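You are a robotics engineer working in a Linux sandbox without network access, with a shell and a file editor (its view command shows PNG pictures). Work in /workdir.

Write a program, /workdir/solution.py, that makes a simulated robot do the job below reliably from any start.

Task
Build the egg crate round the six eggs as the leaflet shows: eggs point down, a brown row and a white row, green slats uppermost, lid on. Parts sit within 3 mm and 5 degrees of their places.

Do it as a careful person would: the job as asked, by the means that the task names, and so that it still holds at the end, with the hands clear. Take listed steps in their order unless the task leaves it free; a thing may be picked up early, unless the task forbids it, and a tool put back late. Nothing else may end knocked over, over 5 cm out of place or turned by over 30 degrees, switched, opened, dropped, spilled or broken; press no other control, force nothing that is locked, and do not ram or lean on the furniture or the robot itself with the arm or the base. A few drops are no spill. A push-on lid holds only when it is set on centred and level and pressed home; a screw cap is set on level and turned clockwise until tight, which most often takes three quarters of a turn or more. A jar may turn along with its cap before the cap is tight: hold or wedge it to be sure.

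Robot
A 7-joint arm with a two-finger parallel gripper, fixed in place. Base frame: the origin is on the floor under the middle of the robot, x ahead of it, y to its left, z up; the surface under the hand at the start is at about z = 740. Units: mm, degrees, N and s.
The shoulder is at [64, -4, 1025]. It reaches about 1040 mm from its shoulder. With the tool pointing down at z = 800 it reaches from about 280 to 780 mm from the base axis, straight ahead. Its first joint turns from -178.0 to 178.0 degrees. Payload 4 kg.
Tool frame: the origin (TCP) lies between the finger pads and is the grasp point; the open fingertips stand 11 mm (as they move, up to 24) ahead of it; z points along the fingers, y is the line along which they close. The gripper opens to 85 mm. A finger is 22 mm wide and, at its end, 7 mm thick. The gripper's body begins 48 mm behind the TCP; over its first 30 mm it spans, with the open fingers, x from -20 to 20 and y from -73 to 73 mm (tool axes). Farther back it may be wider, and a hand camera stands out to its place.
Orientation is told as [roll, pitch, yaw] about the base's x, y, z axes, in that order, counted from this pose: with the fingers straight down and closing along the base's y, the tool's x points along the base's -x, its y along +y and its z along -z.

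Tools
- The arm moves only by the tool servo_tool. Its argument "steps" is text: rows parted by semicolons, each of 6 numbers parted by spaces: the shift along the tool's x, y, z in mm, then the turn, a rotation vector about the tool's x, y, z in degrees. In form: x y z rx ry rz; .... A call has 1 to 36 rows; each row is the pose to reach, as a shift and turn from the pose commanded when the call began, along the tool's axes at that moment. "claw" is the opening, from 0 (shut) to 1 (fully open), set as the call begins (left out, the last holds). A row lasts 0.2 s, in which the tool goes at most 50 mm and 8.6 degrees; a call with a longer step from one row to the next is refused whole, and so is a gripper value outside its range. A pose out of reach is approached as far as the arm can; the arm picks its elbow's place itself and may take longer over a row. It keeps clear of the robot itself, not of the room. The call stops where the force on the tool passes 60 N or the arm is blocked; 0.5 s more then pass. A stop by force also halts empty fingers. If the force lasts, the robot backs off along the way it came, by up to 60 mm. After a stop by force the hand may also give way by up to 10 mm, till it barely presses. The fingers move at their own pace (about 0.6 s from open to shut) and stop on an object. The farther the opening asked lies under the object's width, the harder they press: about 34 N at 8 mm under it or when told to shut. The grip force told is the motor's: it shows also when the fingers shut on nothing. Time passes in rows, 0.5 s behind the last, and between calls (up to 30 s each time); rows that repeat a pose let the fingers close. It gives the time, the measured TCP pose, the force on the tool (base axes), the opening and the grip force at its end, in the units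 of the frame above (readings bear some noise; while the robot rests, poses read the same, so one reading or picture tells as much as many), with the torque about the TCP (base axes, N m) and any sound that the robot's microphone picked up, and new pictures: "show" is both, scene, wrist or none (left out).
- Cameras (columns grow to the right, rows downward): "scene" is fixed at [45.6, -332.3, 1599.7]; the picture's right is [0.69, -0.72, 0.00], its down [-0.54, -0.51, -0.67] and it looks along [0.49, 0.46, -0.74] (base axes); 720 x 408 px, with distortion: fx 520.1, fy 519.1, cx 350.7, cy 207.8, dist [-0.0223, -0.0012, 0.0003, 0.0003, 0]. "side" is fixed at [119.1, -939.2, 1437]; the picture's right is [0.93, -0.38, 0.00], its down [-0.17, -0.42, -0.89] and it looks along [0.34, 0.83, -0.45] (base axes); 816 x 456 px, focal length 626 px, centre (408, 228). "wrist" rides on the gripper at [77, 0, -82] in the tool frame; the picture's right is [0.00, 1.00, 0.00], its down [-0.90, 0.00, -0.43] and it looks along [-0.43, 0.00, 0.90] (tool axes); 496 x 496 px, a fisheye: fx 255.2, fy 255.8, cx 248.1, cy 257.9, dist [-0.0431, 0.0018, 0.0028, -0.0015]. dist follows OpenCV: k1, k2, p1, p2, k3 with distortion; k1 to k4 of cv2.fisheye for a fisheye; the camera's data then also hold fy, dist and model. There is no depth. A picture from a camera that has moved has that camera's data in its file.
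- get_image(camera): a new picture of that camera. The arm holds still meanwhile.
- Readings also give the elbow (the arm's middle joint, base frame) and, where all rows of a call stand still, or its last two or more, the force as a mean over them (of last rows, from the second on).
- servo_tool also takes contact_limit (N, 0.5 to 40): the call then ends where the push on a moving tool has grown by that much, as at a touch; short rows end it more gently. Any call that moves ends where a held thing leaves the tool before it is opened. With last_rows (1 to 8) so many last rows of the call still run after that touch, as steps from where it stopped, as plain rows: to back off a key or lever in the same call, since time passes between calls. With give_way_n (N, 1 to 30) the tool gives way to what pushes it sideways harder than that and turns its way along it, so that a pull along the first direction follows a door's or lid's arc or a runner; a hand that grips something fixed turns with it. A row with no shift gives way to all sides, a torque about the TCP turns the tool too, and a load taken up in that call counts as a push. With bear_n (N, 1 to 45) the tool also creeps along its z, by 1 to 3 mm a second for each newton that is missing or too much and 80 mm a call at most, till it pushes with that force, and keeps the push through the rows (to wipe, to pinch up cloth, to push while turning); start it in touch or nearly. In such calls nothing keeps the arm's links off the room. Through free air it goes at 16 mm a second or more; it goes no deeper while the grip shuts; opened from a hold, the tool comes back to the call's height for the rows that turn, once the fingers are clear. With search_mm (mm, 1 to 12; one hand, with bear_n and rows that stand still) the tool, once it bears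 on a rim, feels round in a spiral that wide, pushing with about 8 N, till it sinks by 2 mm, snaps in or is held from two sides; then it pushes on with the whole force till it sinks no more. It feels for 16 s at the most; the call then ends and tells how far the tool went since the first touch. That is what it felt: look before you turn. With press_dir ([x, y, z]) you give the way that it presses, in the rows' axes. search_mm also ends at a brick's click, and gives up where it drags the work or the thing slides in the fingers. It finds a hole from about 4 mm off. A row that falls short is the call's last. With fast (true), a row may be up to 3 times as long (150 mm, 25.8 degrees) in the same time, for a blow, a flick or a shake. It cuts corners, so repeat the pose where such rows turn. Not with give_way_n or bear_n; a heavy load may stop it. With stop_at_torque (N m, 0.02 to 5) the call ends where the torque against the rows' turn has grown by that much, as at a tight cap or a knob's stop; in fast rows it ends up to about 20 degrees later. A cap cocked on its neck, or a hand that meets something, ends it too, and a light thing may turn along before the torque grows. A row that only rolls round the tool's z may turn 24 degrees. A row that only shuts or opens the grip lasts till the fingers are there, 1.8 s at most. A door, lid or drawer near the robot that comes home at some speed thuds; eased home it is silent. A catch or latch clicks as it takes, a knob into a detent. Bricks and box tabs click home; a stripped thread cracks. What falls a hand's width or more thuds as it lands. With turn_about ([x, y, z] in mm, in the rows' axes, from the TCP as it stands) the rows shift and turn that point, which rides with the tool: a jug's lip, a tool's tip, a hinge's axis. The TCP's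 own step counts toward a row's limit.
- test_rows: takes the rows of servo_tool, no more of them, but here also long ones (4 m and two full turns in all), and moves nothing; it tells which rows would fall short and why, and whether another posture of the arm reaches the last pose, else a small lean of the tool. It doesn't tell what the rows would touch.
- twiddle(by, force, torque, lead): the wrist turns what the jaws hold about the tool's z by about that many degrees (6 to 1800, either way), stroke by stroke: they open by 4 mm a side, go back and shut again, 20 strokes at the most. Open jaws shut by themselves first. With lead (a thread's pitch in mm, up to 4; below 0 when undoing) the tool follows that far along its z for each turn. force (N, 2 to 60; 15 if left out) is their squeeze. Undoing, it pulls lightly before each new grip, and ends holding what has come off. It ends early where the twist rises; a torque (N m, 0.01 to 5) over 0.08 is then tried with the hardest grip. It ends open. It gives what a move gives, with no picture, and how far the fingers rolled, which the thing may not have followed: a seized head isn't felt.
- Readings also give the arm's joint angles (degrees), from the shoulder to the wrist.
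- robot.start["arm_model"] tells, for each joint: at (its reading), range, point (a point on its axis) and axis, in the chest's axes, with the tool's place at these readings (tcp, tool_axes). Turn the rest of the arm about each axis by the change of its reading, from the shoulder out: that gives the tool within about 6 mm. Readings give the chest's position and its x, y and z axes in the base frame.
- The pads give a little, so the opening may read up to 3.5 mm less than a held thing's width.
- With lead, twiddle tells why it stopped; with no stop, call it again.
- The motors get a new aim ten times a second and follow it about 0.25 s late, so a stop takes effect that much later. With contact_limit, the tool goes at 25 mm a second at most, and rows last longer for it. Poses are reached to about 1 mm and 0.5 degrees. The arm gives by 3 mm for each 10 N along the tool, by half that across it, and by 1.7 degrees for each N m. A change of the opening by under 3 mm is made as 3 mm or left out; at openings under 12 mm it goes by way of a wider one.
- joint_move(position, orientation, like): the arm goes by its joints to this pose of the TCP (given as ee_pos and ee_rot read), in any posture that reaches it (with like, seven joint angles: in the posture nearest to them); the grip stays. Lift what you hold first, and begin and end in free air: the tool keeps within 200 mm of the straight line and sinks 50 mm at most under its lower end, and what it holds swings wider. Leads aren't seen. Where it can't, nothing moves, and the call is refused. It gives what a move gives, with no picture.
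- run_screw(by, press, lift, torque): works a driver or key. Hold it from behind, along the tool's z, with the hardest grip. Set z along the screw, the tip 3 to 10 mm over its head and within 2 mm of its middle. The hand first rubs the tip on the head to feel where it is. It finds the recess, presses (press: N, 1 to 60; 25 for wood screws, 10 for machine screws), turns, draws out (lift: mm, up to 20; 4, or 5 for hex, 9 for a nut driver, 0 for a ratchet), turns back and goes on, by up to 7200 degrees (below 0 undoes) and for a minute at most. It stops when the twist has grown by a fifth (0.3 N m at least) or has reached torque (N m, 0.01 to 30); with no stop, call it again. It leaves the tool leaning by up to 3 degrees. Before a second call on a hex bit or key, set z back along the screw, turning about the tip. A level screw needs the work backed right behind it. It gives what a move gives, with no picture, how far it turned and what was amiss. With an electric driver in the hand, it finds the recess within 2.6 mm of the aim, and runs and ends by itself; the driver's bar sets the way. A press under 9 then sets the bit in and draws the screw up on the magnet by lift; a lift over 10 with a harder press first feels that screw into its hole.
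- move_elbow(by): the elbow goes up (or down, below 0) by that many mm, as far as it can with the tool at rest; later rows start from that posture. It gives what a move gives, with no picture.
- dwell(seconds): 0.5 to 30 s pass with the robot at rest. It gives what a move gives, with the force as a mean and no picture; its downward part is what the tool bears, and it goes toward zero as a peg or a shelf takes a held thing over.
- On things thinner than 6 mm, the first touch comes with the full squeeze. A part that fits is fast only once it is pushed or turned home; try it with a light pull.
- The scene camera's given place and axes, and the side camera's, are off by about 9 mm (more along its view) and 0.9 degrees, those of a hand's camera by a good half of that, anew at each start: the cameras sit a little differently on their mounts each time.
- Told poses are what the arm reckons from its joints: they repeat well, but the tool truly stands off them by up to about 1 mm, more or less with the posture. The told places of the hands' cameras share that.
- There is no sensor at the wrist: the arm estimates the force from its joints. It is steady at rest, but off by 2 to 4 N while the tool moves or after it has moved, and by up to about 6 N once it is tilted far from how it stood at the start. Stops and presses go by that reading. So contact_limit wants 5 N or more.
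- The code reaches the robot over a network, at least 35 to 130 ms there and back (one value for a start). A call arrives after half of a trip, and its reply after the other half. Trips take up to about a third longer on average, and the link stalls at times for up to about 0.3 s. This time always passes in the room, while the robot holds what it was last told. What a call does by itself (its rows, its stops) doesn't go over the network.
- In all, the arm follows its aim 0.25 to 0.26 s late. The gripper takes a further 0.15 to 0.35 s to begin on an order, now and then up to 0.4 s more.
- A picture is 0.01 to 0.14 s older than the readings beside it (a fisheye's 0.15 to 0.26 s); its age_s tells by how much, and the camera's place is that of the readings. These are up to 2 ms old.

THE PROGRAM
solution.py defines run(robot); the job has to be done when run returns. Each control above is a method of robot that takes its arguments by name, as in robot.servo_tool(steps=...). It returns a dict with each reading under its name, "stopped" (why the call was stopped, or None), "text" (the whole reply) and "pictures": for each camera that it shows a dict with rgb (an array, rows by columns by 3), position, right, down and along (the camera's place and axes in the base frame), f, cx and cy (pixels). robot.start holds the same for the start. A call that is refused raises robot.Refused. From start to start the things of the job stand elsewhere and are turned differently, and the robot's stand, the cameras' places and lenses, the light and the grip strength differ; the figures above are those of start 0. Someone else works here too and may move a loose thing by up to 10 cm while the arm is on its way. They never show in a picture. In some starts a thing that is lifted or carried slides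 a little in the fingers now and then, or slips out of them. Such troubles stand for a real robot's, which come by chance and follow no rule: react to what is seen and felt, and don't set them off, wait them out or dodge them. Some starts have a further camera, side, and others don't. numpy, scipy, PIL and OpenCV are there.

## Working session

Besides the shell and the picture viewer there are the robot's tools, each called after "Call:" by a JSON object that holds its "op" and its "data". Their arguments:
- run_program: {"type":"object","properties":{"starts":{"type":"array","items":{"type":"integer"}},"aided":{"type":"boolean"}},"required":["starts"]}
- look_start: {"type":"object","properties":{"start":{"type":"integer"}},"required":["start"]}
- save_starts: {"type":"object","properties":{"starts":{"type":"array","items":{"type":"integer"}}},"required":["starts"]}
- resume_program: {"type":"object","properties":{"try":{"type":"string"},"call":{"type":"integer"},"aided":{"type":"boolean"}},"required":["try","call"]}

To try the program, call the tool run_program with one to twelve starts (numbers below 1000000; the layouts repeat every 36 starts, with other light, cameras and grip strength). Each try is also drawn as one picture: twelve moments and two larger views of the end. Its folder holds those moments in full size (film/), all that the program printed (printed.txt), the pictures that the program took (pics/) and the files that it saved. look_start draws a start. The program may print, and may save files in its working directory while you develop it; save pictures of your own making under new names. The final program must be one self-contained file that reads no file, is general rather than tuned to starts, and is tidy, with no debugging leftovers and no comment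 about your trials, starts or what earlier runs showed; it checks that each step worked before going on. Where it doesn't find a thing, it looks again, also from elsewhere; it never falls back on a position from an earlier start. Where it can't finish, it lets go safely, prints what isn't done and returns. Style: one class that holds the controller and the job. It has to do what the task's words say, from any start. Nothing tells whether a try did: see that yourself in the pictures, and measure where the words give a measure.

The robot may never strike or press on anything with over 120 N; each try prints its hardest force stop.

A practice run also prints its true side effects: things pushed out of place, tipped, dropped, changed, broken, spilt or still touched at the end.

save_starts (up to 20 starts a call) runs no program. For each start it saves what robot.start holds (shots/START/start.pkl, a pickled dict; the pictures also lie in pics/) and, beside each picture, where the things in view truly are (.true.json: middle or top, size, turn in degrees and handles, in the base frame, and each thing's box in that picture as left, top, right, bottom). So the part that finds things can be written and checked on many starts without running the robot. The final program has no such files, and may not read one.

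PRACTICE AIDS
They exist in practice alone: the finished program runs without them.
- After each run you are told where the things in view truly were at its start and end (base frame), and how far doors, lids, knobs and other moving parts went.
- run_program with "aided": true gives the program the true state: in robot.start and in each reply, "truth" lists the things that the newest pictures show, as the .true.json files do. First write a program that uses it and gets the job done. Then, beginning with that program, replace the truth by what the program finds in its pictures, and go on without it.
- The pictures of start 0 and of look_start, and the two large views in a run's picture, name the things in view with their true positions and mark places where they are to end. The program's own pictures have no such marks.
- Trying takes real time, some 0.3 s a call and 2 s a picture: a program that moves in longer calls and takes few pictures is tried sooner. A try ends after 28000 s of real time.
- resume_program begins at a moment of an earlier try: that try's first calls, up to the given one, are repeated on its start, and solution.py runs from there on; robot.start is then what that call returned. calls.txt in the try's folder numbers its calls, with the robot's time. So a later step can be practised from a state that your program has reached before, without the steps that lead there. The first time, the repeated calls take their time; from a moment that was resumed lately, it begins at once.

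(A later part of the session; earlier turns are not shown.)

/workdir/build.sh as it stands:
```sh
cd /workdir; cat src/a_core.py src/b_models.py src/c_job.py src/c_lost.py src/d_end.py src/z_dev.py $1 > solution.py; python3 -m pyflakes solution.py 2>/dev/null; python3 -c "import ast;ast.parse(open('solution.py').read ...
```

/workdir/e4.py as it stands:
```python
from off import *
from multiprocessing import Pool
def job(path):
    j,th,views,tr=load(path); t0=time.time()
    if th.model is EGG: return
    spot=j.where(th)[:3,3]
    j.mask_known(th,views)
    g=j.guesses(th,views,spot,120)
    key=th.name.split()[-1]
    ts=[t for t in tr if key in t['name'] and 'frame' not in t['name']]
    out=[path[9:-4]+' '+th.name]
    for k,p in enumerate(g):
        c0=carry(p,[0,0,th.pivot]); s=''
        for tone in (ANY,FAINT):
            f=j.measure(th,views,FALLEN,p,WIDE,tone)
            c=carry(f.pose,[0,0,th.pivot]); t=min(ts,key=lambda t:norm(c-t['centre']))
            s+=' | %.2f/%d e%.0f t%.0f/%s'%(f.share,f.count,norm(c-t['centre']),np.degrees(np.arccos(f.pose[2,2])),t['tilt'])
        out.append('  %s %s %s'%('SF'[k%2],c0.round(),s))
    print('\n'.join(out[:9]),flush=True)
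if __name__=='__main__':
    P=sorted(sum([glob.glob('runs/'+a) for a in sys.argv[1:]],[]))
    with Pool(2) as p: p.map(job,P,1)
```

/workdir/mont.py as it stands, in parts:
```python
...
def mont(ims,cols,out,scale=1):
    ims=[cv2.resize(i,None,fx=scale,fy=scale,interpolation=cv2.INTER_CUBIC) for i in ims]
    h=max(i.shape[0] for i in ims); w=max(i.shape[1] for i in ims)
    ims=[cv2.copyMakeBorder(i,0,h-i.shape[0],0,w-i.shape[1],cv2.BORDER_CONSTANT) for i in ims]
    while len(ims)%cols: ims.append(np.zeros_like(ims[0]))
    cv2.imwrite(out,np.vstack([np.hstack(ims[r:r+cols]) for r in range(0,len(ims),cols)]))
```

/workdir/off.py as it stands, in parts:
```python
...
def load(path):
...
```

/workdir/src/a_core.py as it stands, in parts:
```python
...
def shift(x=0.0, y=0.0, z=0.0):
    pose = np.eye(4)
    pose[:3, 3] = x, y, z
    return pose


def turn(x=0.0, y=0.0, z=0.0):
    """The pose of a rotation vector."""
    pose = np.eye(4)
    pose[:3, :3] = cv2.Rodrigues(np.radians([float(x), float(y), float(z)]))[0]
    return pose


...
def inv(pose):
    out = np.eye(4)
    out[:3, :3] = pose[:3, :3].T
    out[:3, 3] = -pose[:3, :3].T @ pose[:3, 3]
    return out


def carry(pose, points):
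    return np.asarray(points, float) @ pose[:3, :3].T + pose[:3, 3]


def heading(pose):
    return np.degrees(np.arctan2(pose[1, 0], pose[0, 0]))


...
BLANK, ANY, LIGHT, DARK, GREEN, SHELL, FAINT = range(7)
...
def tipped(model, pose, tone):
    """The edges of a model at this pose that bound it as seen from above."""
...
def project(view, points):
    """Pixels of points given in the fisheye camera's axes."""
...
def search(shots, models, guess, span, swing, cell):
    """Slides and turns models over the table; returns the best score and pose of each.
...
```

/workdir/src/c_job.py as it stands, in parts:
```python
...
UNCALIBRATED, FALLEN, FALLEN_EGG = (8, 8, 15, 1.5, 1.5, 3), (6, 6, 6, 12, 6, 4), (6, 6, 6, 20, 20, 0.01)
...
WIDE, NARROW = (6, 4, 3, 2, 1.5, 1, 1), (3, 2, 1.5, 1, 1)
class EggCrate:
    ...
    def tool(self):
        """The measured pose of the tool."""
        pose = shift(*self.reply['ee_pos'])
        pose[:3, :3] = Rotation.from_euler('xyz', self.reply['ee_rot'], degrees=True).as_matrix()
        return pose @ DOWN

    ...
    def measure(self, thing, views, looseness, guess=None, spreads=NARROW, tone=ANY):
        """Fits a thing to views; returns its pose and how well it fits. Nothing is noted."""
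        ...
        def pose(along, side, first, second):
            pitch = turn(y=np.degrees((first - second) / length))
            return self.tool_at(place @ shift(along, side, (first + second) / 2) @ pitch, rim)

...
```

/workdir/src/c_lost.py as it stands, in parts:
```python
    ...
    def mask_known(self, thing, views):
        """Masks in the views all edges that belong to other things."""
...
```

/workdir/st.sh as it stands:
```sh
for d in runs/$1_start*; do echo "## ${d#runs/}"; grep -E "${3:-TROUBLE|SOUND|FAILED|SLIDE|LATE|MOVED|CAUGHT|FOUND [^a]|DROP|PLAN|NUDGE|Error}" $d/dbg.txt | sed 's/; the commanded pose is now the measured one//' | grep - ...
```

Call:
{"op": "run_program", "data": {"starts": [37,39], "aided": true}}

```text
start 37: the program ran to its end; ended at 279 s after 124 calls; force stops 0; side effects: none; picture: runs/022_start37/film.png
truly, at the start (base frame, mm): egg crate frame middle [610.0, 238.0, 786.0], turned -96.0 degrees; long slat middle [575.0, 456.0, 763.0], turned -83.0 degrees; short slat middle [505.0, 52.0, 763.0], turned -98.0 degrees; long slat middle [618.0, 461.0, 763.0], turned -83.0 degrees; short slat middle [549.0, 46.0, 763.0], turned -98.0 degrees; long slat middle [662.0, 466.0, 763.0], turned -83.0 degrees; short slat middle [592.0, 40.0, 763.0], turned -98.0 degrees; long slat middle [706.0, 472.0, 763.0], turned -83.0 degrees; short slat middle [636.0, 35.0, 763.0], turned -98.0 degrees; long divider middle [749.0, 477.0, 762.0], turned -83.0 degrees; cross divider middle [679.0, 29.0, 762.0], turned -98.0 degrees; cross divider middle [723.0, 23.0, 762.0], turned -98.0 degrees; brown egg middle [611.0, -119.0, 776.0], turned -85.0 degrees; brown egg middle [687.0, -113.0, 776.0],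 turned -85.0 degrees; brown egg middle [762.0, -107.0, 776.0], turned -85.0 degrees; white egg middle [617.0, -195.0, 776.0], turned -85.0 degrees
truly, at the end (base frame, mm): egg crate frame middle [610.0, 238.0, 786.0], turned -96.0 degrees; long slat middle [574.0, 455.0, 763.0], turned -83.0 degrees; short slat middle [505.0, 52.0, 763.0], turned -98.0 degrees; long slat middle [618.0, 461.0, 763.0], turned -83.0 degrees; short slat middle [549.0, 46.0, 763.0], turned -98.0 degrees; long slat middle [661.0, 466.0, 763.0], turned -83.0 degrees; short slat middle [592.0, 40.0, 763.0], turned -98.0 degrees; long slat middle [705.0, 472.0, 763.0], turned -83.0 degrees; short slat middle [636.0, 35.0, 763.0], turned -98.0 degrees; long divider middle [360.0, 300.0, 754.0], turned 90.0 degrees; cross divider middle [679.0, 29.0, 762.0], turned -98.0 degrees; cross divider middle [723.0, 23.0, 762.0], turned -98.0 degrees; brown egg middle [611.0, -119.0, 776.0], turned -85.0 degrees; brown egg middle [687.0, -113.0, 776.0], turned -85.0 degrees; brown egg middle [762.0, -107.0, 776.0], turned -85.0 degrees; white egg middle [617.0, -195.0, 776.0], turned -85.0 degrees
The long divider: it is not where it stood.
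The long divider: the arm fell short.
The long divider: the arm fell short.
The long divider: the arm fell short.
The long divider: the arm fell short.
The long divider: the arm fell short.
The long divider: the arm fell short.
The long divider: the arm fell short.

start 39: the program ran to its end; ended at 251 s after 115 calls; force stops 0; side effects: none; picture: runs/022_start39/film.png
truly, at the start (base frame, mm): egg crate frame middle [655.0, 249.0, 786.0], turned -115.0 degrees; long slat middle [478.0, 475.0, 763.0], turned -89.0 degrees; short slat middle [508.0, 43.0, 763.0], turned -92.0 degrees; long slat middle [522.0, 476.0, 763.0], turned -89.0 degrees; short slat middle [552.0, 41.0, 763.0], turned -92.0 degrees; long slat middle [566.0, 477.0, 763.0], turned -89.0 degrees; short slat middle [596.0, 39.0, 763.0], turned -92.0 degrees; long slat middle [610.0, 478.0, 763.0], turned -89.0 degrees; short slat middle [640.0, 38.0, 763.0], turned -92.0 degrees; long divider middle [654.0, 479.0, 762.0], turned -89.0 degrees; cross divider middle [684.0, 36.0, 762.0], turned -92.0 degrees; cross divider middle [728.0, 34.0, 762.0], turned -92.0 degrees; brown egg middle [642.0, -107.0, 776.0], turned -81.0 degrees; brown egg middle [717.0, -95.0, 776.0], turned -81.0 degrees; brown egg middle [792.0, -83.0, 776.0], turned -81.0 degrees; white egg middle [654.0, -182.0, 776.0], turned -81.0 degrees
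truly, at the end (base frame, mm): egg crate frame middle [655.0, 249.0, 786.0], turned -115.0 degrees; long slat middle [488.0, 479.0, 763.0], turned -90.0 degrees; short slat middle [508.0, 43.0, 763.0], turned -92.0 degrees; long slat middle [532.0, 479.0, 763.0], turned -90.0 degrees; short slat middle [552.0, 41.0, 763.0], turned -92.0 degrees; long slat middle [575.0, 480.0, 763.0], turned -90.0 degrees; short slat middle [596.0, 39.0, 763.0], turned -92.0 degrees; long slat middle [620.0, 480.0, 763.0], turned -90.0 degrees; short slat middle [640.0, 38.0, 763.0], turned -92.0 degrees; long divider middle [288.0, -39.0, 742.0], turned 142.0 degrees; cross divider middle [684.0, 36.0, 762.0], turned -92.0 degrees; cross divider middle [728.0, 34.0, 762.0], turned -92.0 degrees; brown egg middle [642.0, -107.0, 776.0], turned -81.0 degrees; brown egg middle [717.0, -95.0, 776.0], turned -81.0 degrees; brown egg middle [792.0, -83.0, 776.0], turned -81.0 degrees; white egg middle [654.0, -182.0, 776.0], turned -81.0 degrees
The long divider: dropped.
The long divider: it is not where it lay.
The long divider: the arm fell short.
The long divider: the arm fell short.
The long divider: the arm fell short.
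The long divider: the arm fell short.
The long divider: the arm fell short.
The long divider: the arm fell short.
```

```bash
cd /workdir; sh st.sh 022 330; grep -v '  fit' runs/022_start37/dbg.txt | sed -n '/=====/,$p' | cut -c1-200 | head -70
```

```text
## 022_start37
TROUBLE long divider it is not where it stood 111.9 [363.1, 534.3, 804.4]
FOUND long divider drop1 0.78/1002 [349. 533. 741.] tilt 90 pitch -0 | err [ 0.4  0.4 -0.9] tilt 90 t 134.0
PLAN edges w 28/46 (yaw 121 tilt 45 cam -0.7 strain 0.70) -> (yaw 180 tilt 45 cam 0.7 strain 0.77) [360. 554. 822.] up [1. 0. 0.] t 134.0
PLAN faces w 4/22 (yaw -90 tilt 45 cam 0.7 strain 0.95) -> (yaw -90 tilt 45 cam -0.7 strain 0.72) [360. 300. 739.] up [0. 0. 1.] t 192.5
LATE [38.57 40.29  9.37 -0.31  3.98 -0.04] time_s: 233.3 | ee_pos: [225.5, 265.4, 892.4] | ee_rot: [0.3, 14.0, -134.9] | ft_force: [1.4, -0.5, 0.8] | torque: [0.09, 0.25, 0.07] | grip_width: 0.0 | grasp_force: 21.2 | joint angles: [108.5, 81.3, 134.4, 137.0, 116.0, -109.1, -100.0] | elbow: [-57.0, 400.1, 1084.0] | out of reach, 
TROUBLE long divider the arm fell short 236.9 [282.2, 264.8, 893.1]
LATE [34.68 40.18  8.07  0.03  3.68 -0.11] time_s: 239.8 | ee_pos: [335.7, 261.5, 962.9] | ee_rot: [0.3, 21.3, -134.8] | ft_force: [-0.1, 1.9, 0.6] | torque: [-0.22, -0.05, -0.01] | grip_width: 0.0 | grasp_force: 21.9 | joint angles: [99.4, 63.9, 126.0, 126.6, 111.4, -96.5, -98.3] | elbow: [13.0, 376.8, 1205.1] | joints allow a 
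TROUBLE long divider the arm fell short 243.3 [388.7, 257.8, 967.9]
LATE [33.95 40.54  8.08 -0.21  3.59 -0.1 ] time_s: 245.4 | ee_pos: [441.5, 253.6, 975.3] | ee_rot: [0.8, 28.6, -134.4] | ft_force: [0.4, 1.3, 1.0] | torque: [-0.13, -0.04, -0.03] | grip_width: 0.0 | grasp_force: 21.5 | joint angles: [84.8, 60.8, 116.3, 120.5, 99.5, -93.5, -92.4] | elbow: [107.9, 366.9, 1225.0] | joints allow a t
TROUBLE long divider the arm fell short 249.0 [493.8, 249.4, 985.0]
LATE [34.39 40.12  8.23 -0.14  3.79 -0.13] time_s: 251.1 | ee_pos: [545.7, 245.0, 997.0] | ee_rot: [1.1, 36.2, -134.1] | ft_force: [-0.3, 1.4, 1.2] | torque: [-0.05, 0.01, -0.01] | grip_width: 0.0 | grasp_force: 21.7 | joint angles: [70.9, 59.2, 107.1, 110.8, 88.4, -92.4, -90.6] | elbow: [191.9, 339.9, 1234.9] | joints allow a t
TROUBLE long divider the arm fell short 254.6 [597.2, 239.2, 1011.7]
LATE [33.93 40.78  8.69 -0.11  3.7  -0.26] time_s: 256.7 | ee_pos: [648.2, 233.1, 1027.5] | ee_rot: [1.5, 43.7, -133.6] | ft_force: [0.2, 2.5, 2.4] | torque: [-0.34, 0.18, -0.17] | grip_width: 0.0 | grasp_force: 21.6 | joint angles: [57.4, 58.8, 98.9, 97.7, 78.4, -91.3, -92.2] | elbow: [266.0, 298.9, 1238.1] | joints allow a tur
TROUBLE long divider the arm fell short 260.3 [697.4, 226.3, 1045.7]
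LATE [33.94 40.99  8.45 -0.05  3.8   0.03] time_s: 262.4 | ee_pos: [746.7, 218.6, 1065.9] | ee_rot: [1.9, 51.4, -133.1] | ft_force: [1.2, 2.2, 3.2] | torque: [-0.26, 0.12, -0.07] | grip_width: 0.0 | grasp_force: 22.3 | joint angles: [44.2, 59.2, 91.5, 81.7, 69.3, -88.7, -96.6] | elbow: [330.1, 246.1, 1235.0] | joints allow a tur
TROUBLE long divider the arm fell short 265.9 [794.9, 210.6, 1088.4]
LATE [33.71 41.06  7.62 -0.02  3.62 -0.09] time_s: 268.0 | ee_pos: [841.7, 200.4, 1112.6] | ee_rot: [2.7, 58.7, -132.2] | ft_force: [0.3, 3.1, 2.0] | torque: [-0.32, -0.12, -0.14] | grip_width: 0.0 | grasp_force: 21.8 | joint angles: [29.9, 61.2, 85.5, 60.2, 60.8, -83.9, -104.4] | elbow: [387.9, 175.0, 1222.1] | joints allow a t
TROUBLE long divider the arm fell short 271.6 [887.0, 190.0, 1138.4]
FAILED the long divider could not be set in
LATE [30.85 39.49  4.59 -0.22  3.73  0.1 ] time_s: 275.6 | ee_pos: [927.1, 176.3, 1209.9] | ee_rot: [3.7, 66.0, -131.3] | ft_force: [0.9, 2.9, 1.5] | torque: [-0.18, 0.0, -0.13] | grip_width: 49.7 | grasp_force: 0.0 | joint angles: [-0.3, 63.8, 78.6, 1.9, 55.9, -67.3, -132.8] | elbow: [439.9, -12.0, 1204.8] | joints allow a turn
FAILED Traceback (most recent call last):
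    raise RuntimeError(f'the {thing.name} could not be set in')
RuntimeError: the long divider could not be set in
    dbg('FAILED',e); self.held=None; thing.parent=thing.pose=None; self.grip(50); self.withdraw()
    raise RuntimeError('the arm fell short')
RuntimeError: the arm fell short
## 022_start39
DROP long divider u 0.05 [648. 473. 849.] 96.5
FOUND long divider drop1 0.68/602 [659. 478. 769.] tilt 150 pitch -0 | err [ 7.1  3.6 -5.3] tilt 0 t 118.2
PLAN faces w 4/22 (yaw -89 tilt 41 cam 0.4 strain 0.98) -> (yaw -120 tilt 60 cam -0.9 strain 0.91) [367. -88. 823.] up [1. 0. 0.] t 118.2
PLAN faces w 4/22 (yaw 60 tilt 60 cam -0.9 strain 0.91) -> (yaw 120 tilt 30 cam 0.5 strain 0.91) [360. 300. 740.] up [0. 0. 1.] t 147.1
TROUBLE long divider it is not where it lay 158.2 [337.5, -134.8, 822.3]
MOVED long rack 13.79 [489.33 478.63 739.56] 172.2
LATE [  65.4  -190.41    0.49   -0.02    0.01    2.18] time_s: 216.1 | ee_pos: [201.6, -0.7, 907.6] | ee_rot: [0.0, 0.0, 164.9] | ft_force: [0.2, 0.2, 0.8] | torque: [0.07, 0.07, -0.05] | grip_width: 0.0 | grasp_force: 23.5 | joint angles: [-46.0, -13.7, -34.4, 145.0, -10.6, 46.8, 4.5] | elbow: [-15.8, 69.1, 1433.0] | out of rea
TROUBLE long divider the arm fell short 219.2 [218.1, 23.8, 907.7]
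LATE [  9.56 -27.95   0.76   0.08   0.11  -0.02] time_s: 221.5 | ee_pos: [234.6, 48.3, 958.9] | ee_rot: [0.0, 0.1, 164.9] | ft_force: [-0.3, 0.2, -0.2] | torque: [0.01, -0.09, 0.07] | grip_width: 0.0 | grasp_force: 23.3 | joint angles: [-39.3, -15.7, -40.6, 133.0, -11.8, 59.5, -9.3] | elbow: [-35.8, 69.0, 1429.0] | joints allow 
TROUBLE long divider the arm fell short 224.8 [251.6, 72.5, 958.3]
LATE [  9.82 -27.57   0.59  -0.02   0.01  -0.02] time_s: 226.4 | ee_pos: [268.3, 96.5, 958.5] | ee_rot: [0.0, 0.0, 164.9] | ft_force: [-1.3, -1.1, 1.3] | torque: [0.24, -0.24, 0.12] | grip_width: 0.0 | grasp_force: 23.3 | joint angles: [-40.0, -6.1, -57.9, 127.0, -6.2, 56.4, -29.4] | elbow: [16.0, 25.9, 1443.0] | joints allow a 
TROUBLE long divider the arm fell short 229.7 [284.7, 121.0, 958.6]
LATE [  9.62 -27.89   0.22  -0.02   0.01  -0.02] time_s: 231.4 | ee_pos: [301.3, 145.4, 959.5] | ee_rot: [0.0, 0.0, 164.9] | ft_force: [-0.6, 0.6, 1.4] | torque: [-0.03, -0.15, 0.04] | grip_width: 0.0 | grasp_force: 23.4 | joint angles: [-28.9, 10.0, -66.7, 119.7, 11.1, 56.8, -58.7] | elbow: [114.0, -41.1, 1439.9] | joints allow
TROUBLE long divider the arm fell short 234.7 [318.3, 169.5, 958.5]
LATE [ 10.18 -28.     0.2   -0.02   0.11  -0.02] time_s: 236.3 | ee_pos: [335.4, 193.9, 958.3] | ee_rot: [0.1, 0.1, 164.9] | ft_force: [0.2, -0.5, 0.0] | torque: [0.02, -0.02, 0.05] | grip_width: 0.0 | grasp_force: 23.7 | joint angles: [-12.2, 19.3, -60.0, 111.6, 19.4, 59.9, -71.5] | elbow: [188.9, -37.1, 1424.1] | joints allow 
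TROUBLE long divider the arm fell short 239.7 [352.9, 217.6, 957.9]
LATE [ 10.82 -27.84   0.48  -0.02   0.11  -0.02] time_s: 241.3 | ee_pos: [370.6, 241.6, 958.6] | ee_rot: [0.1, 0.1, 164.9] | ft_force: [0.1, -1.4, 1.1] | torque: [0.32, -0.06, 0.08] | grip_width: 0.0 | grasp_force: 23.6 | joint angles: [-1.6, 26.9, -56.1, 102.2, 24.7, 64.3, -77.8] | elbow: [245.0, -12.9, 1402.1] | joints allow a
TROUBLE long divider the arm fell short 244.6 [388.2, 265.5, 957.8]
FAILED the long divider could not be set in
LATE [ 10.99 -27.95  -0.27  -0.02   0.01  -0.02] time_s: 248.0 | ee_pos: [406.1, 289.4, 1003.2] | ee_rot: [0.0, 0.1, 164.9] | ft_force: [-0.3, -1.2, 0.6] | torque: [0.21, -0.08, -0.07] | grip_width: 49.6 | grasp_force: 0.0 | joint angles: [6.1, 31.1, -54.4, 86.5, 25.8, 75.6, -78.2] | elbow: [272.0, 15.1, 1387.9] | joints allow a
FAILED Traceback (most recent call last):
    raise RuntimeError(f'the {thing.name} could not be set in')
RuntimeError: the long divider could not be set in
    dbg('FAILED',e); self.held=None; thing.parent=thing.pose=None; self.grip(50); self.withdraw()
    raise RuntimeError('the arm fell short')
RuntimeError: the arm fell short
===== long divider 83.8
GRIP long divider (35, 8, np.float64(48.0))
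move [752.53 414.57 823.57] -83 err [ 0.16  0.53 -0.45 -0.17 -0.05  0.05] st 720 t 90.2
move [750.46 414.66 798.56] -83 err [ 0.14  0.38 -0.38 -0.25 -0.05  0.04] st 717 t 91.5
gripped long divider 4.3 23.3 [ 0.39  0.48  0.14 -0.08 -0.06  0.31]
move [750.54 414.71 828.64] -83 err [ 0.69  0.62 -0.59 -0.15 -0.03 -0.05] st 718 t 97.1
  TRUTH long divider off [-0.71  0.26  0.79] tilt 8 w 4.0 t 97.1
move [390.68 486.66 790.84] -60 err [ 0.18 -0.39 -0.8   0.   -0.02 -0.09] st 536 t 102.8
set down [ 0.26  0.82 -0.12 -0.06  0.05 -0.05] [3.0, -1.6, 5.5]
move [390.73 486.65 776.09] -60 err [ 0.47  0.09 -0.66  0.   -0.01 -0.07] st 536 t 106.2
eased [ 0.57  0.14 -0.88  0.04 -0.05 -0.05] [0.9, -0.3, 0.2]
move [397.89 474.26 796.71] -60 err [ 0.24  0.28 -0.55 -0.1  -0.01 -0.06] st 534 t 108.7
GRIP long divider (15, 0, 0)
move [363.18 534.61 804.3 ] -60 err [-0.2  -0.22 -0.15 -0.04 -0.01 -0.15] st 583 t 111.9
TROUBLE long divider it is not where it stood 111.9 [363.1, 534.3, 804.4]
   after long divider [349.0, 533.0, 742.0] -59.0 90
   after cross divider [679.0, 29.0, 762.0] -98.0 0
   after cross divider [723.0, 23.0, 762.0] -98.0 0
move [363.11 534.27 959.24] -60 err [ 0.25  0.81 -0.82 -0.03  0.09 -0.03] st 623 t 116.3
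move [363.78 534.56 960.07] -60 err [ 0.08 -0.05 -0.01 -0.03 -0.02 -0.02] st 623 t 118.5
unwound [7.1, 16.1, -5.0, 91.7, 3.7, 62.7, -13.2]
move [521.54 201.5  967.05] -157 err [ 0.74 -0.11  0.21 -0.06  0.16 -0.04] st 461 t 124.2
move [568.47 405.96 954.44] -142 err [ 0.75  0.41  0.11 -0.02  0.04 -0.21] st 588 t 126.8
move [386.53 362.7  885.14] -119 err [ 0.22  0.19  0.01 -0.27 -0.06  0.15] st 414 t 129.5
move [334.14 494.79 885.22] -119 err [ 0.59  0.24  0.45 -0.23 -0.05  0.13] st 484 t 131.7
move [194.23 469.53 885.14] -119 err [ 0.06  0.2   0.38 -0.3  -0.15  0.11] st 414 t 134.0
  ways up [(0.307, array([ 0.1 ,  0.06, -0.99])), (0.303, array([-0.1 , -0.06,  0.99]))]
  sweep [0.26, 0.24, 0.24, 0.23, 0.22, 0.22, 0.22]
  sweep [0.38, 0.29, 0.28, 0.27, 0.26, 0.26, 0.26]
  ways up [(0.782, array([-0.86, -0.51,  0.  ])), (0.702, array([ 0.86,  0.51, -0.  ]))]
FOUND long divider drop1 0.78/1002 [349. 533. 741.] tilt 90 pitch -0 | err [ 0.4  0.4 -0.9] tilt 90 t 134.0
FOUND at None True
PLAN edges w 28/46 (yaw 121 tilt 45 cam -0.7 strain 0.70) -> (yaw 180 tilt 45 cam 0.7 strain 0.77) [360. 554. 822.] up [1. 0. 0.] t 134.0
move [368.92 500.38 781.1 ] 121 err [ 0.11 -0.58  0.16 -0.14  0.08 -0.33] st 524 t 173.2
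move [364.08 507.54 772.01] 121 err [-0.28 -0.78  0.15  0.04  0.17 -0.02] st 525 t 174.4
gripped long divider 28.1 26.4 [-0.91 -1.23 -1.14  0.19  0.1  -0.01]
move [360.74 515.6  794.64] 120 err [-0.45 -0.4   0.36 -0.07  0.04 -0.02] st 526 t 179.4
move [336.23 540.   858.02] -180 err [ 0.45 -0.1   0.63  0.14  0.05 -0.1 ] st 545 t 186.8
set down [ 1.62 -0.4   0.09  0.17  0.3  -0.07] [-1.0, 1.9, 6.3]
move [336.32 540.01 844.08] 180 err [ 0.43 -0.69 -0.03  0.3  -0.16  0.02] st 544 t 190.0
eased [ 1.2  -0.7  -0.76  0.33 -0.2   0.07] [-0.1, 2.8, 1.8]
move [318.67 540.08 861.79] -180 err [-0.05 -0.02  0.08  0.26 -0.13  0.02] st 544 t 192.5
PLAN faces w 4/22 (yaw -90 tilt 45 cam 0.7 strain 0.95) -> (yaw -90 tilt 45 cam -0.7 strain 0.72) [360. 300. 739.] up [0. 0. 1.] t 192.5
move [360.63 504.15 892.05] -90 err [-0.43  0.57 -0.08 -0.23  0.06  0.13] st 423 t 198.7
move [359.76 512.99 883.23] -90 err [-0.09 -0.16 -0.04 -0.12  0.05  0.04] st 427 t 199.8
gripped long divider 4.0 23.4 [-0.05  0.16 -0.35 -0.21  0.12  0.13]
move [359.88 521.58 904.69] -90 err [ 0.38  0.31 -0.2   0.09 -0.06 -0.07] st 436 t 204.3
move [360.01 351.4  787.11] -90 err [ 0.01 -0.11  0.43  0.14  0.15  0.19] st 644 t 210.7
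set down [0.19 0.3  0.11 0.04 0.18 0.14] [-0.9, 1.8, 4.8]
move [359.99 351.33 771.86] -90 err [ 0.09  0.31 -0.14  0.12  0.23  0.16] st 645 t 213.9
eased [0.26 0.3  0.04 0.14 0.18 0.14] [-0.1, 2.8, -0.1]
move [360.05 369.   789.58] -90 err [-0.02  0.35 -0.15  0.    0.19  0.14] st 660 t 216.5
move [360.44 369.11 959.23] -90 err [-0.34 -0.14 -0.46  0.1  -0.03  0.02] st 677 t 220.8
move [324.59 110.28 894.93] -135 err [-0.02  0.2  -0.17 -0.08 -0.16  0.02] st 295 t 226.0
move [322.74 263.96 885.18] -135 err [ 0.18 -0.41 -0.28 -0.2  -0.14 -0.17] st 306 t 228.3
LATE [38.57 40.29  9.37 -0.31  3.98 -0.04] time_s: 233.3 | ee_pos: [225.5, 265.4, 892.4] | ee_rot: [0.3, 14.0, -134.9] | ft_force: [1.4, -0.5, 0.8] | torque: [0.09, 0.25, 0.07] | grip_width: 0.0 | gra
move [169.   265.83 894.93] -135 err [38.57 40.29  9.37 -0.23  3.88  0.05] st 295 t 235.5
TROUBLE long divider the arm fell short 236.9 [282.2, 264.8, 893.1]
   after long divider [360.0, 300.0, 754.0] 90.0 0
   after cross divider [679.0, 29.0, 762.0] -98.0 0
   after cross divider [723.0, 23.0, 762.0] -98.0 0
LATE [34.68 40.18  8.07  0.03  3.68 -0.11] time_s: 239.8 | ee_pos: [335.7, 261.5, 962.9] | ee_rot: [0.3, 21.3, -134.8] | ft_force: [-0.1, 1.9, 0.6] | torque: [-0.22, -0.05, -0.01] | grip_width: 0.0 | 
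move [282.2  264.82 959.91] -135 err [34.55 40.11  8.24  0.03  3.58 -0.11] st 341 t 242.0
TROUBLE long divider the arm fell short 243.3 [388.7, 257.8, 967.9]
   after long divider [360.0, 300.0, 754.0] 90.0 0
   after cross divider [679.0, 29.0, 762.0] -98.0 0
   after cross divider [723.0, 23.0, 762.0] -98.0 0
LATE [33.95 40.54  8.08 -0.21  3.59 -0.1 ] time_s: 245.4 | ee_pos: [441.5, 253.6, 975.3] | ee_rot: [0.8, 28.6, -134.4] | ft_force: [0.4, 1.3, 1.0] | torque: [-0.13, -0.04, -0.03] | grip_width: 0.0 | g
move [388.69 257.85 967.93] -135 err [33.85 40.47  8.14 -0.21  3.59 -0.1 ] st 364 t 247.6
TROUBLE long divider the arm fell short 249.0 [493.8, 249.4, 985.0]
```

```bash
cd /workdir && awk '$2>95 && $2<113' runs/022_start37/calls.txt; grep -m1 -A0 LATE runs/022_start37/dbg.txt; grep -m2 LATE runs/022_start39/dbg.txt | cut -c300-900
```

```text
39 95.1 s servo_tool
40 97.1 s servo_tool
41 97.2 s get_image
42 102.8 s servo_tool
43 105.2 s servo_tool
44 106.2 s servo_tool
45 107.3 s servo_tool
46 108.7 s servo_tool
47 111.9 s servo_tool
48 112.0 s get_image
49 112.2 s get_image
LATE [38.57 40.29  9.37 -0.31  3.98 -0.04] time_s: 233.3 | ee_pos: [225.5, 265.4, 892.4] | ee_rot: [0.3, 14.0, -134.9] | ft_force: [1.4, -0.5, 0.8] | torque: [0.09, 0.25, 0.07] | grip_width: 0.0 | grasp_force: 21.2 | joint angles: [108.5, 81.3, 134.4, 137.0, 116.0, -109.1, -100.0] | elbow: [-57.0, 400.1, 1084.0] | out of reach, approached as far as the arm can: row 5 (row 5: the arm would meet the robot's body; short by 18.0 mm and 1.0 degrees) | joints allow a turn about the tool's z of: [80.0, 0.0] | chest position: [-0.3, 0.1, 1024.6] | chest axes: [[1.0, 0.0, 0.0], [0.0, 1.0, 0.0], [0.0, 0.0, 1.0]]
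5.8, 69.1, 1433.0] | out of reach, approached as far as the arm can: row 4 (row 4: joint 4 at its end (1 is at the shoulder); short by 16.0 mm and 0.0 degrees) | joints allow a turn about the tool's z of: [20.0, -150.0] | chest position: [-0.0, -0.1, 1024.8] | chest axes: [[1.0, 0.0, 0.0], [0.0, 1.0, 0.0], [0.0, 0.0, 1.0]]
, 69.0, 1429.0] | joints allow a turn about the tool's z of: [0.0, -200.0] | chest position: [-0.0, -0.1, 1024.8] | chest axes: [[1.0, 0.0, 0.0], [0.0, 1.0, 0.0], [0.0, 0.0, 1.0]]
```

```bash
cd /workdir && grep -v '  fit' runs/022_start39/dbg.txt | sed -n '/DROP/,/MOVED/p' | cut -c1-170; python3 e4.py '022*39/drop1*'
```

```text
DROP long divider u 0.05 [648. 473. 849.] 96.5
TROUBLE long divider dropped 98.0 [648.5, 467.4, 889.2]
   after long divider [652.0, 474.0, 774.0] -89.0 1
   after cross divider [684.0, 36.0, 762.0] -92.0 0
   after cross divider [728.0, 34.0, 762.0] -92.0 0
move [632.32 456.74 959.21] -89 err [ 0.47  0.09  0.03 -0.03 -0.02 -0.02] st 725 t 100.4
move [631.24 456.37 959.63] -89 err [ 0.06  0.66  0.25 -0.03 -0.02 -0.02] st 724 t 102.5
unwound [5.7, 16.0, -6.9, 91.7, 4.6, 62.6, -13.9]
move [569.31 207.79 968.04] -157 err [ 0.87 -0.11 -0.07 -0.13  0.08 -0.05] st 502 t 108.6
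move [483.61 406.73 955.9 ] -136 err [ 0.84  0.08  0.31  0.01 -0.13  0.15] st 530 t 111.1
move [608.79 297.4  886.12] -141 err [ 0.44  0.32 -0.04 -0.07 -0.1  -0.09] st 542 t 113.8
move [609.9  439.54 886.15] -141 err [ 0.52  0.53  0.35 -0.06  0.01 -0.07] st 617 t 116.0
move [470.85 468.86 886.1 ] -141 err [ 0.03  0.42  0.22 -0.05  0.01 -0.06] st 541 t 118.2
  ways up [(0.675, array([ 0.49,  0.01, -0.87])), (0.653, array([-0.49, -0.01,  0.87]))]
FOUND long divider drop1 0.68/602 [659. 478. 769.] tilt 150 pitch -0 | err [ 7.1  3.6 -5.3] tilt 0 t 118.2
FOUND at None True
PLAN faces w 4/22 (yaw -89 tilt 41 cam 0.4 strain 0.98) -> (yaw -120 tilt 60 cam -0.9 strain 0.91) [367. -88. 823.] up [1. 0. 0.] t 118.2
move [636.12 450.14 810.27] -89 err [ 0.01  0.39  0.09 -0.05 -0.08 -0.11] st 535 t 129.0
move [641.77 456.5  801.21] -89 err [-0.32  0.16  0.73  0.06 -0.07 -0.19] st 543 t 130.1
gripped long divider 4.1 25.0 [ 0.59  0.67 -0.17 -0.03 -0.13 -0.2 ]
move [647.37 463.33 822.5 ] -88 err [0.04 0.83 0.03 0.05 0.04 0.04] st 552 t 134.6
move [373.31 -76.92 851.59] -120 err [ 0.65 -1.36  0.45  0.06  0.13  0.17] st 474 t 141.5
set down [ 2.32 -1.16  1.15  0.05  0.13  0.2 ] [0.2, 2.2, -0.7]
move [373.32 -76.9  833.96] -120 err [-0.02 -1.06 -0.24  0.04  0.11  0.19] st 475 t 144.6
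eased [ 2.25 -1.07  1.05  0.05  0.13  0.2 ] [0.3, 2.3, -0.7]
move [384.04 -58.03 846.44] -120 err [ 0.68 -0.52 -0.1   0.03  0.1   0.17] st 491 t 147.1
PLAN faces w 4/22 (yaw 60 tilt 60 cam -0.9 strain 0.91) -> (yaw 120 tilt 30 cam 0.5 strain 0.91) [360. 300. 740.] up [0. 0. 1.] t 147.1
move [ 338.09 -135.5   822.86] 60 err [ 0.32  0.87  0.55 -0.03 -0.16  0.21] st 397 t 158.2
TROUBLE long divider it is not where it lay 158.2 [337.5, -134.8, 822.3]
   after long divider [288.0, -39.0, 742.0] 142.0 90
   after cross divider [684.0, 36.0, 762.0] -92.0 0
   after cross divider [728.0, 34.0, 762.0] -92.0 0
move [ 337.54 -134.82  959.11] 60 err [ 0.04  0.33  0.36 -0.11  0.06 -0.07] st 403 t 162.1
move [ 337.4  -134.36  959.38] 60 err [ 0.43 -0.02  0.2   0.01  0.05  0.04] st 403 t 164.2
unwound [8.1, 16.1, -3.8, 91.4, 3.3, 62.9, -12.9]
move [569.66 207.44 968.08] -157 err [-0.81  0.19  0.22 -0.3   0.04 -0.17] st 502 t 169.6
move [484.77 406.03 956.21] -136 err [-1.4   0.35  0.56 -0.07  0.04 -0.25] st 531 t 172.2
MOVED long rack 13.79 [489.33 478.63 739.56] 172.2
start39/drop1 long divider
  S [609. 476. 752.]  | 0.38/136 e39 t6/0 | 0.28/48 e48 t1/0
  F [771. 353. 776.]  | 0.28/719 e166 t15/0 | 0.28/711 e166 t15/0
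  S [567. 476. 770.]  | 0.16/275 e82 t6/0 | 0.18/223 e85 t10/0
  F [528. 473. 752.]  | 0.46/70 e130 t5/0 | 0.21/316 e126 t3/0
  S [609. 464. 776.]  | 0.21/146 e42 t4/0 | 0.10/318 e39 t13/0
  F [756. 350. 800.]  | 0.27/651 e168 t9/0 | 0.27/651 e168 t8/0
  S [567. 476. 770.]  | 0.41/169 e84 t9/0 | 0.19/204 e84 t9/0
  F [744. 350. 818.]  | 0.28/655 e167 t18/0 | 0.27/665 e165 t18/0
```

```bash
cd /workdir && cat > x10.py <<'E'

def run(robot):
    def tr(r):
        r=robot.get_image(camera='scene')
        r2=robot.get_image(camera='wrist')
        for t in (r['truth'] or [])+(r2['truth'] or []):
            if 'long div' in t['name']: print(t['name'],t['centre'],t.get('yaw'),t.get('tilt'))
        print('--')
    tr(0)
    r=robot.servo_tool(steps='0 0 0 0 0 0',claw=14/85); print(r['grip_width']); tr(r)
    r=robot.servo_tool(steps='0 0 -8 0 0 0;0 0 -17 0 0 0;0 0 -25 0 0 0'); tr(r)
    r=robot.servo_tool(steps='0 0 -40 0 0 0;0 0 -80 0 0 0'); tr(r)
    r=robot.servo_tool(steps=';'.join('%d 0 %d 0 0 0'%(25*i,-35*i) for i in range(1,20))); print(r['text']); print(list(r))
    r=robot.servo_tool(steps='0 0 0 0 0 0;0 0 0 0 0 0'); print(r['text'][:420])
    r=robot.servo_tool(steps='-25 0 35 0 0 0;-50 0 70 0 0 0;-50 0 70 0 0 0'); print(r['text'][:120])
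E
sh build.sh x10.py
```

```text
(no output)
```

Call:
{"op": "resume_program", "data": {"try": "022_start37", "call": 44, "aided": true}}

```text
start 37: the program ran to its end; ended at 116 s after 14 calls; force stops 0; side effects: none; picture: runs/023_start37/film.png
truly, at the start (base frame, mm): egg crate frame middle [610.0, 238.0, 786.0], turned -96.0 degrees; long slat middle [575.0, 456.0, 763.0], turned -83.0 degrees; short slat middle [505.0, 52.0, 763.0], turned -98.0 degrees; long slat middle [618.0, 461.0, 763.0], turned -83.0 degrees; short slat middle [549.0, 46.0, 763.0], turned -98.0 degrees; long slat middle [662.0, 466.0, 763.0], turned -83.0 degrees; short slat middle [592.0, 40.0, 763.0], turned -98.0 degrees; long slat middle [706.0, 472.0, 763.0], turned -83.0 degrees; short slat middle [636.0, 35.0, 763.0], turned -98.0 degrees; long divider middle [749.0, 477.0, 762.0], turned -83.0 degrees; cross divider middle [679.0, 29.0, 762.0], turned -98.0 degrees; cross divider middle [723.0, 23.0, 762.0], turned -98.0 degrees; brown egg middle [611.0, -119.0, 776.0], turned -85.0 degrees; brown egg middle [687.0, -113.0, 776.0], turned -85.0 degrees; brown egg middle [762.0, -107.0, 776.0], turned -85.0 degrees; white egg middle [617.0, -195.0, 776.0], turned -85.0 degrees
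truly, at the end (base frame, mm): egg crate frame middle [610.0, 238.0, 786.0], turned -96.0 degrees; long slat middle [574.0, 455.0, 763.0], turned -83.0 degrees; short slat middle [505.0, 52.0, 763.0], turned -98.0 degrees; long slat middle [618.0, 461.0, 763.0], turned -83.0 degrees; short slat middle [549.0, 46.0, 763.0], turned -98.0 degrees; long slat middle [661.0, 466.0, 763.0], turned -83.0 degrees; short slat middle [592.0, 40.0, 763.0], turned -98.0 degrees; long slat middle [705.0, 472.0, 763.0], turned -83.0 degrees; short slat middle [636.0, 35.0, 763.0], turned -98.0 degrees; long divider middle [360.0, 540.0, 754.0], turned -60.0 degrees; cross divider middle [679.0, 29.0, 762.0], turned -98.0 degrees; cross divider middle [723.0, 23.0, 762.0], turned -98.0 degrees; brown egg middle [611.0, -119.0, 776.0], turned -85.0 degrees; brown egg middle [687.0, -113.0, 776.0], turned -85.0 degrees; brown egg middle [762.0, -107.0, 776.0], turned -85.0 degrees; white egg middle [617.0, -195.0, 776.0], turned -85.0 degrees
long divider [360.0, 541.0, 755.0] -60.0 0
long divider [360.0, 540.0, 755.0] -60.0 0
--
14.0
long divider [360.0, 540.0, 754.0] -60.0 0
long divider [360.0, 540.0, 754.0] -60.0 0
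--
long divider [360.0, 540.0, 754.0] -60.0 0
long divider [360.0, 540.0, 754.0] -60.0 0
--
long divider [360.0, 540.0, 754.0] -60.0 0
long divider [360.0, 540.0, 754.0] -60.0 0
--
time_s: 113.5
ee_pos: [418.2, 437.5, 1278.5]
ee_rot: [0.2, 35.0, -60.0]
ft_force: [2.7, -0.3, 0.4]
torque: [0.2, 0.31, 0.28]
grip_width: 14.0
grasp_force: 0.1
joint angles: [28.6, 44.9, -56.3, 8.7, 10.1, 117.4, 59.1]
elbow: [320.9, 132.9, 1326.9]
out of reach, approached as far as the arm can: row 10 (row 10: joint 6 at its end (1 is at the shoulder); short by 14.0 mm and 0.0 degrees)
joints allow a turn about the tool's z of: [230.0, -110.0]
chest position: [-0.3, 0.1, 1024.6]
chest axes: [[1.0, 0.0, 0.0], [0.0, 1.0, 0.0], [0.0, 0.0, 1.0]]
['stopped', 'text', 'time_s', 'ee_pos', 'ee_rot', 'ft_force', 'torque', 'grip_width', 'grasp_force', 'joint angles', 'elbow', 'out of reach, approached as far as the arm can', "joints allow a turn about the tool's z of", 'chest position', 'chest axes', 'truth', 'pictures']
time_s: 114.5
ee_pos: [418.4, 437.5, 1278.4]
ee_rot: [0.2, 35.0, -60.0]
ft_force: [2.7, -0.3, 0.5]
mean force: [2.64, -0.34, 0.48]
torque: [0.19, 0.31, 0.28]
grip_width: 14.0
grasp_force: 0.0
joint angles: [28.5, 44.9, -56.3, 8.8, 10.2, 117.4, 59.1]
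elbow: [322.0, 133.0, 1326.9]
joints allow a turn about the tool's z of: [230.0, -110.0]
chest position: [-0.3, 0.1, 1024.6]
chest axes: [[1.0, 0.0, 0.0], [0.0, 1.0, 0.0]
time_s: 116.1
ee_pos: [418.9, 436.9, 1192.5]
ee_rot: [0.1, 34.9, -60.0]
ft_force: [2.0, -1.6, 0.9]
torque: [0.18, 0.15,
```

```bash
cd /workdir && cat > x10.py <<'E'

def run(robot):
    r=robot.get_image(camera='scene')
    for t in (r['truth'] or []):
        if 'long div' in t['name']: print(t['name'],t['centre'],t.get('yaw'),t.get('tilt'))
E
sh build.sh x10.py; ls runs/022_start37/film
```

```text
00_0s.png
01_24s.png
02_43s.png
03_72s.png
04_97s.png
05_112s.png
06_127s.png
07_187s.png
08_222s.png
09_243s.png
10_260s.png
11_279s.png
```

Call:
{"op": "resume_program", "data": {"try": "022_start37", "call": 46, "aided": true}}

```text
start 37: the program ran to its end; ended at 109 s after 1 calls; force stops 0; side effects: none; picture: runs/024_start37/film.png
truly, at the start (base frame, mm): egg crate frame middle [610.0, 238.0, 786.0], turned -96.0 degrees; long slat middle [575.0, 456.0, 763.0], turned -83.0 degrees; short slat middle [505.0, 52.0, 763.0], turned -98.0 degrees; long slat middle [618.0, 461.0, 763.0], turned -83.0 degrees; short slat middle [549.0, 46.0, 763.0], turned -98.0 degrees; long slat middle [662.0, 466.0, 763.0], turned -83.0 degrees; short slat middle [592.0, 40.0, 763.0], turned -98.0 degrees; long slat middle [706.0, 472.0, 763.0], turned -83.0 degrees; short slat middle [636.0, 35.0, 763.0], turned -98.0 degrees; long divider middle [749.0, 477.0, 762.0], turned -83.0 degrees; cross divider middle [679.0, 29.0, 762.0], turned -98.0 degrees; cross divider middle [723.0, 23.0, 762.0], turned -98.0 degrees; brown egg middle [611.0, -119.0, 776.0], turned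 -85.0 degrees; brown egg middle [687.0, -113.0, 776.0], turned -85.0 degrees; brown egg middle [762.0, -107.0, 776.0], turned -85.0 degrees; white egg middle [617.0, -195.0, 776.0], turned -85.0 degrees
truly, at the end (base frame, mm): egg crate frame middle [610.0, 238.0, 786.0], turned -96.0 degrees; long slat middle [574.0, 455.0, 763.0], turned -83.0 degrees; short slat middle [505.0, 52.0, 763.0], turned -98.0 degrees; long slat middle [618.0, 461.0, 763.0], turned -83.0 degrees; short slat middle [549.0, 46.0, 763.0], turned -98.0 degrees; long slat middle [661.0, 466.0, 763.0], turned -83.0 degrees; short slat middle [592.0, 40.0, 763.0], turned -98.0 degrees; long slat middle [705.0, 472.0, 763.0], turned -83.0 degrees; short slat middle [636.0, 35.0, 763.0], turned -98.0 degrees; long divider middle [349.0, 533.0, 742.0], turned -59.0 degrees; cross divider middle [679.0, 29.0, 762.0], turned -98.0 degrees; cross divider middle [723.0, 23.0, 762.0], turned -98.0 degrees; brown egg middle [611.0, -119.0, 776.0], turned -85.0 degrees; brown egg middle [687.0, -113.0, 776.0], turned -85.0 degrees; brown egg middle [762.0, -107.0, 776.0], turned -85.0 degrees; white egg middle [617.0, -195.0, 776.0], turned -85.0 degrees
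long divider [349.0, 533.0, 742.0] -59.0 90
```

Call:
{"op": "resume_program", "data": {"try": "022_start37", "call": 45, "aided": true}}

```text
start 37: the program ran to its end; ended at 107 s after 1 calls; force stops 0; side effects: ec spine is still touched; picture: runs/025_start37/film.png
truly, at the start (base frame, mm): egg crate frame middle [610.0, 238.0, 786.0], turned -96.0 degrees; long slat middle [575.0, 456.0, 763.0], turned -83.0 degrees; short slat middle [505.0, 52.0, 763.0], turned -98.0 degrees; long slat middle [618.0, 461.0, 763.0], turned -83.0 degrees; short slat middle [549.0, 46.0, 763.0], turned -98.0 degrees; long slat middle [662.0, 466.0, 763.0], turned -83.0 degrees; short slat middle [592.0, 40.0, 763.0], turned -98.0 degrees; long slat middle [706.0, 472.0, 763.0], turned -83.0 degrees; short slat middle [636.0, 35.0, 763.0], turned -98.0 degrees; long divider middle [749.0, 477.0, 762.0], turned -83.0 degrees; cross divider middle [679.0, 29.0, 762.0], turned -98.0 degrees; cross divider middle [723.0, 23.0, 762.0], turned -98.0 degrees; brown egg middle [611.0, -119.0, 776.0], turned -85.0 degrees; brown egg middle [687.0, -113.0, 776.0], turned -85.0 degrees; brown egg middle [762.0, -107.0, 776.0], turned -85.0 degrees; white egg middle [617.0, -195.0, 776.0], turned -85.0 degrees
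truly, at the end (base frame, mm): egg crate frame middle [610.0, 238.0, 786.0], turned -96.0 degrees; long slat middle [574.0, 455.0, 763.0], turned -83.0 degrees; short slat middle [505.0, 52.0, 763.0], turned -98.0 degrees; long slat middle [618.0, 461.0, 763.0], turned -83.0 degrees; short slat middle [549.0, 46.0, 763.0], turned -98.0 degrees; long slat middle [661.0, 466.0, 763.0], turned -83.0 degrees; short slat middle [592.0, 40.0, 763.0], turned -98.0 degrees; long slat middle [705.0, 472.0, 763.0], turned -83.0 degrees; short slat middle [636.0, 35.0, 763.0], turned -98.0 degrees; long divider middle [358.0, 539.0, 754.0], turned -60.0 degrees; cross divider middle [679.0, 29.0, 762.0], turned -98.0 degrees; cross divider middle [723.0, 23.0, 762.0], turned -98.0 degrees; brown egg middle [611.0, -119.0, 776.0], turned -85.0 degrees; brown egg middle [687.0, -113.0, 776.0], turned -85.0 degrees; brown egg middle [762.0, -107.0, 776.0], turned -85.0 degrees; white egg middle [617.0, -195.0, 776.0], turned -85.0 degrees
long divider [358.0, 539.0, 754.0] -60.0 12
```

```bash
cd /workdir && cat > e9.py <<'E'
from off import *
j,th,views,tr=load('runs/'+sys.argv[1])
c=np.array([float(x) for x in sys.argv[2].split(',')])
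j.mask_known(th,views)
ims=[]
for v in views:
    im=np.ascontiguousarray(v.rgb[...,::-1]).copy()
    if len(sys.argv)>3: im[v.mask==0]=im[v.mask==0]*0.5+np.array([127,0,0])
    p=project(v,carry(inv(v.tool@j.mount),c))
    ims.append(cv2.resize(cv2.getRectSubPix(im,(240,240),(float(p[0]),float(p[1]))),None,fx=2,fy=2,interpolation=cv2.INTER_CUBIC))
mont(ims,len(ims),'v/m.png')
E
python3 e9.py 022_start39/drop1.pkl 652,474,774 m
```

```text
(no output)
```

View /workdir/v/m.png

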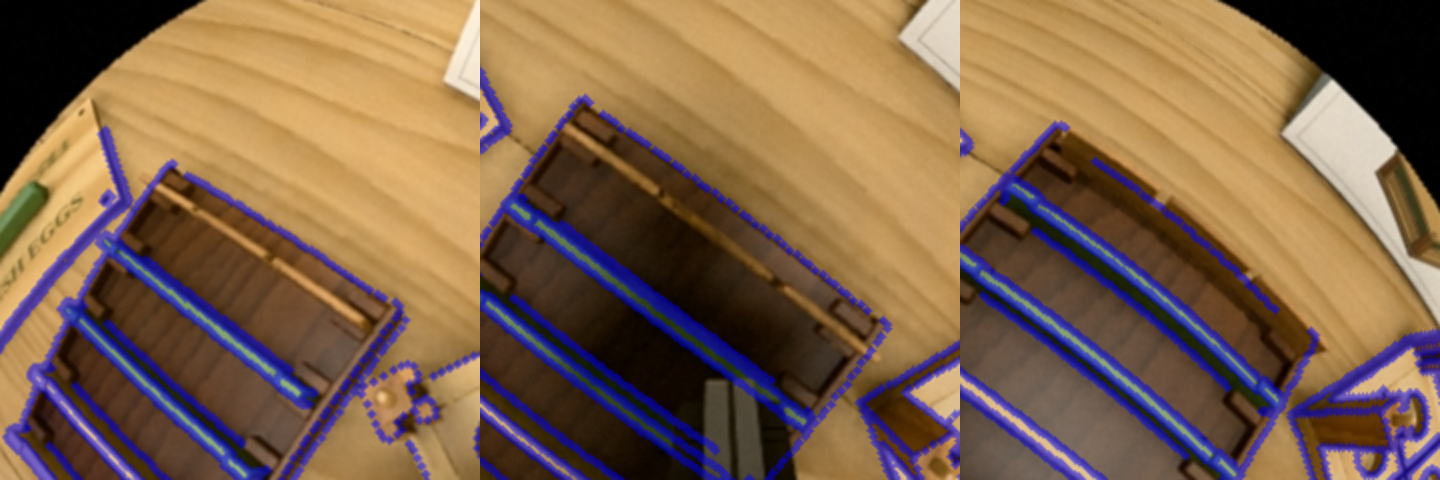

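```bash
cd /workdir && cat > e10.py <<'E'
from off import *
j,th,views,tr=load('runs/022_start39/drop1.pkl')
j.mask_known(th,views)
p=shift(652,474,760)@turn(z=-89)
for tone in (ANY,FAINT,LIGHT):
  for r in (0,10,-10,20,-20,30,-30):
    f=j.measure(th,views,FALLEN,p@shift(z=28)@turn(x=r)@shift(z=-28),WIDE,tone); print(tone,r,'%.2f/%d'%(f.share,f.count),carry(f.pose,[0,0,14]),f.pose[:3,2])
shots=[(view, view.tool @ j.mount, [(view.hand, view.tool)]) for view in views]
for cell in (3,2):
 for z in (30,33,36):
  a=shift(z=z-14)
  f=search(shots,[tipped(th.model,a,LIGHT)]*2,shift(652,474,j.table),12,90,cell)[0]; print(cell,z,f.score,f.pose[:3,3],heading(f.pose))
  f=search(shots,[tipped(th.model,a,LIGHT)]*2,shift(648,473,j.table),120,90,cell)[0]; print(cell,z,f.score,f.pose[:3,3],heading(f.pose))
E
python3 e10.py
```

```text
1 0 0.70/812 [653.  472.8 767.5] [-0.  0.  1.]
1 10 0.73/837 [652.7 473.3 773.5] [-0.  0.  1.]
1 -10 0.70/813 [653.  472.8 767.5] [-0.  0.  1.]
1 20 0.52/904 [660.1 472.6 776.9] [-0.6 -0.   0.8]
1 -20 0.69/809 [652.9 472.7 767.4] [-0.  0.  1.]
1 30 0.52/905 [660.1 472.7 777. ] [-0.6 -0.   0.8]
1 -30 0.56/900 [649.2 473.3 773.3] [0.2 0.  1. ]
6 0 0.78/821 [653.1 472.9 767.6] [-0.1  0.   1. ]
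6 10 0.77/838 [652.7 473.3 773.4] [-0.  0.  1.]
6 -10 0.79/819 [653.1 472.9 767.6] [-0.1  0.   1. ]
6 20 0.59/733 [658.8 472.7 774.7] [-0.5 -0.   0.9]
6 -20 0.60/896 [649.3 472.5 773.3] [0.2 0.  1. ]
6 30 0.54/906 [660.1 472.8 776.8] [-0.6 -0.   0.8]
6 -30 0.61/900 [649.2 473.4 773.2] [0.2 0.  1. ]
2 0 0.64/836 [652.7 473.2 773.5] [-0.  0.  1.]
2 10 0.64/837 [652.7 473.2 773.5] [-0.  0.  1.]
2 -10 0.64/836 [652.7 473.2 773.5] [-0.  0.  1.]
2 20 0.52/835 [657.5 474.5 775.4] [-0.4 -0.   0.9]
2 -20 0.64/836 [652.7 473.2 773.5] [-0.  0.  1.]
2 30 0.48/905 [660.1 472.8 777. ] [-0.6 -0.   0.8]
2 -30 0.64/836 [652.7 473.2 773.5] [-0.  0.  1.]
3 30 0.27166355 [652.  471.  739.6] -86.9538945559078
3 30 0.25374404 [525.  470.  739.6] -86.9538945559078
3 33 0.28600743 [652.  471.  739.6] -86.9538945559078
3 33 0.3659449 [609.  473.  739.6] -86.9538945559078
3 36 0.27692354 [652.  471.  739.6] -86.9538945559078
3 36 0.29503623 [609.  473.  739.6] -86.9538945559078
2 30 0.51872385 [652.  474.  739.6] -89.02422537866752
2 30 0.51417696 [652.  473.  739.6] -89.02422537866752
2 33 0.517075 [652.  472.  739.6] -89.02422537866752
2 33 0.52940327 [652.  473.  739.6] -89.02422537866752
2 36 0.4948909 [652.  472.  739.6] -89.02422537866752
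2 36 0.48576555 [652.  471.  739.6] -89.02422537866752
```

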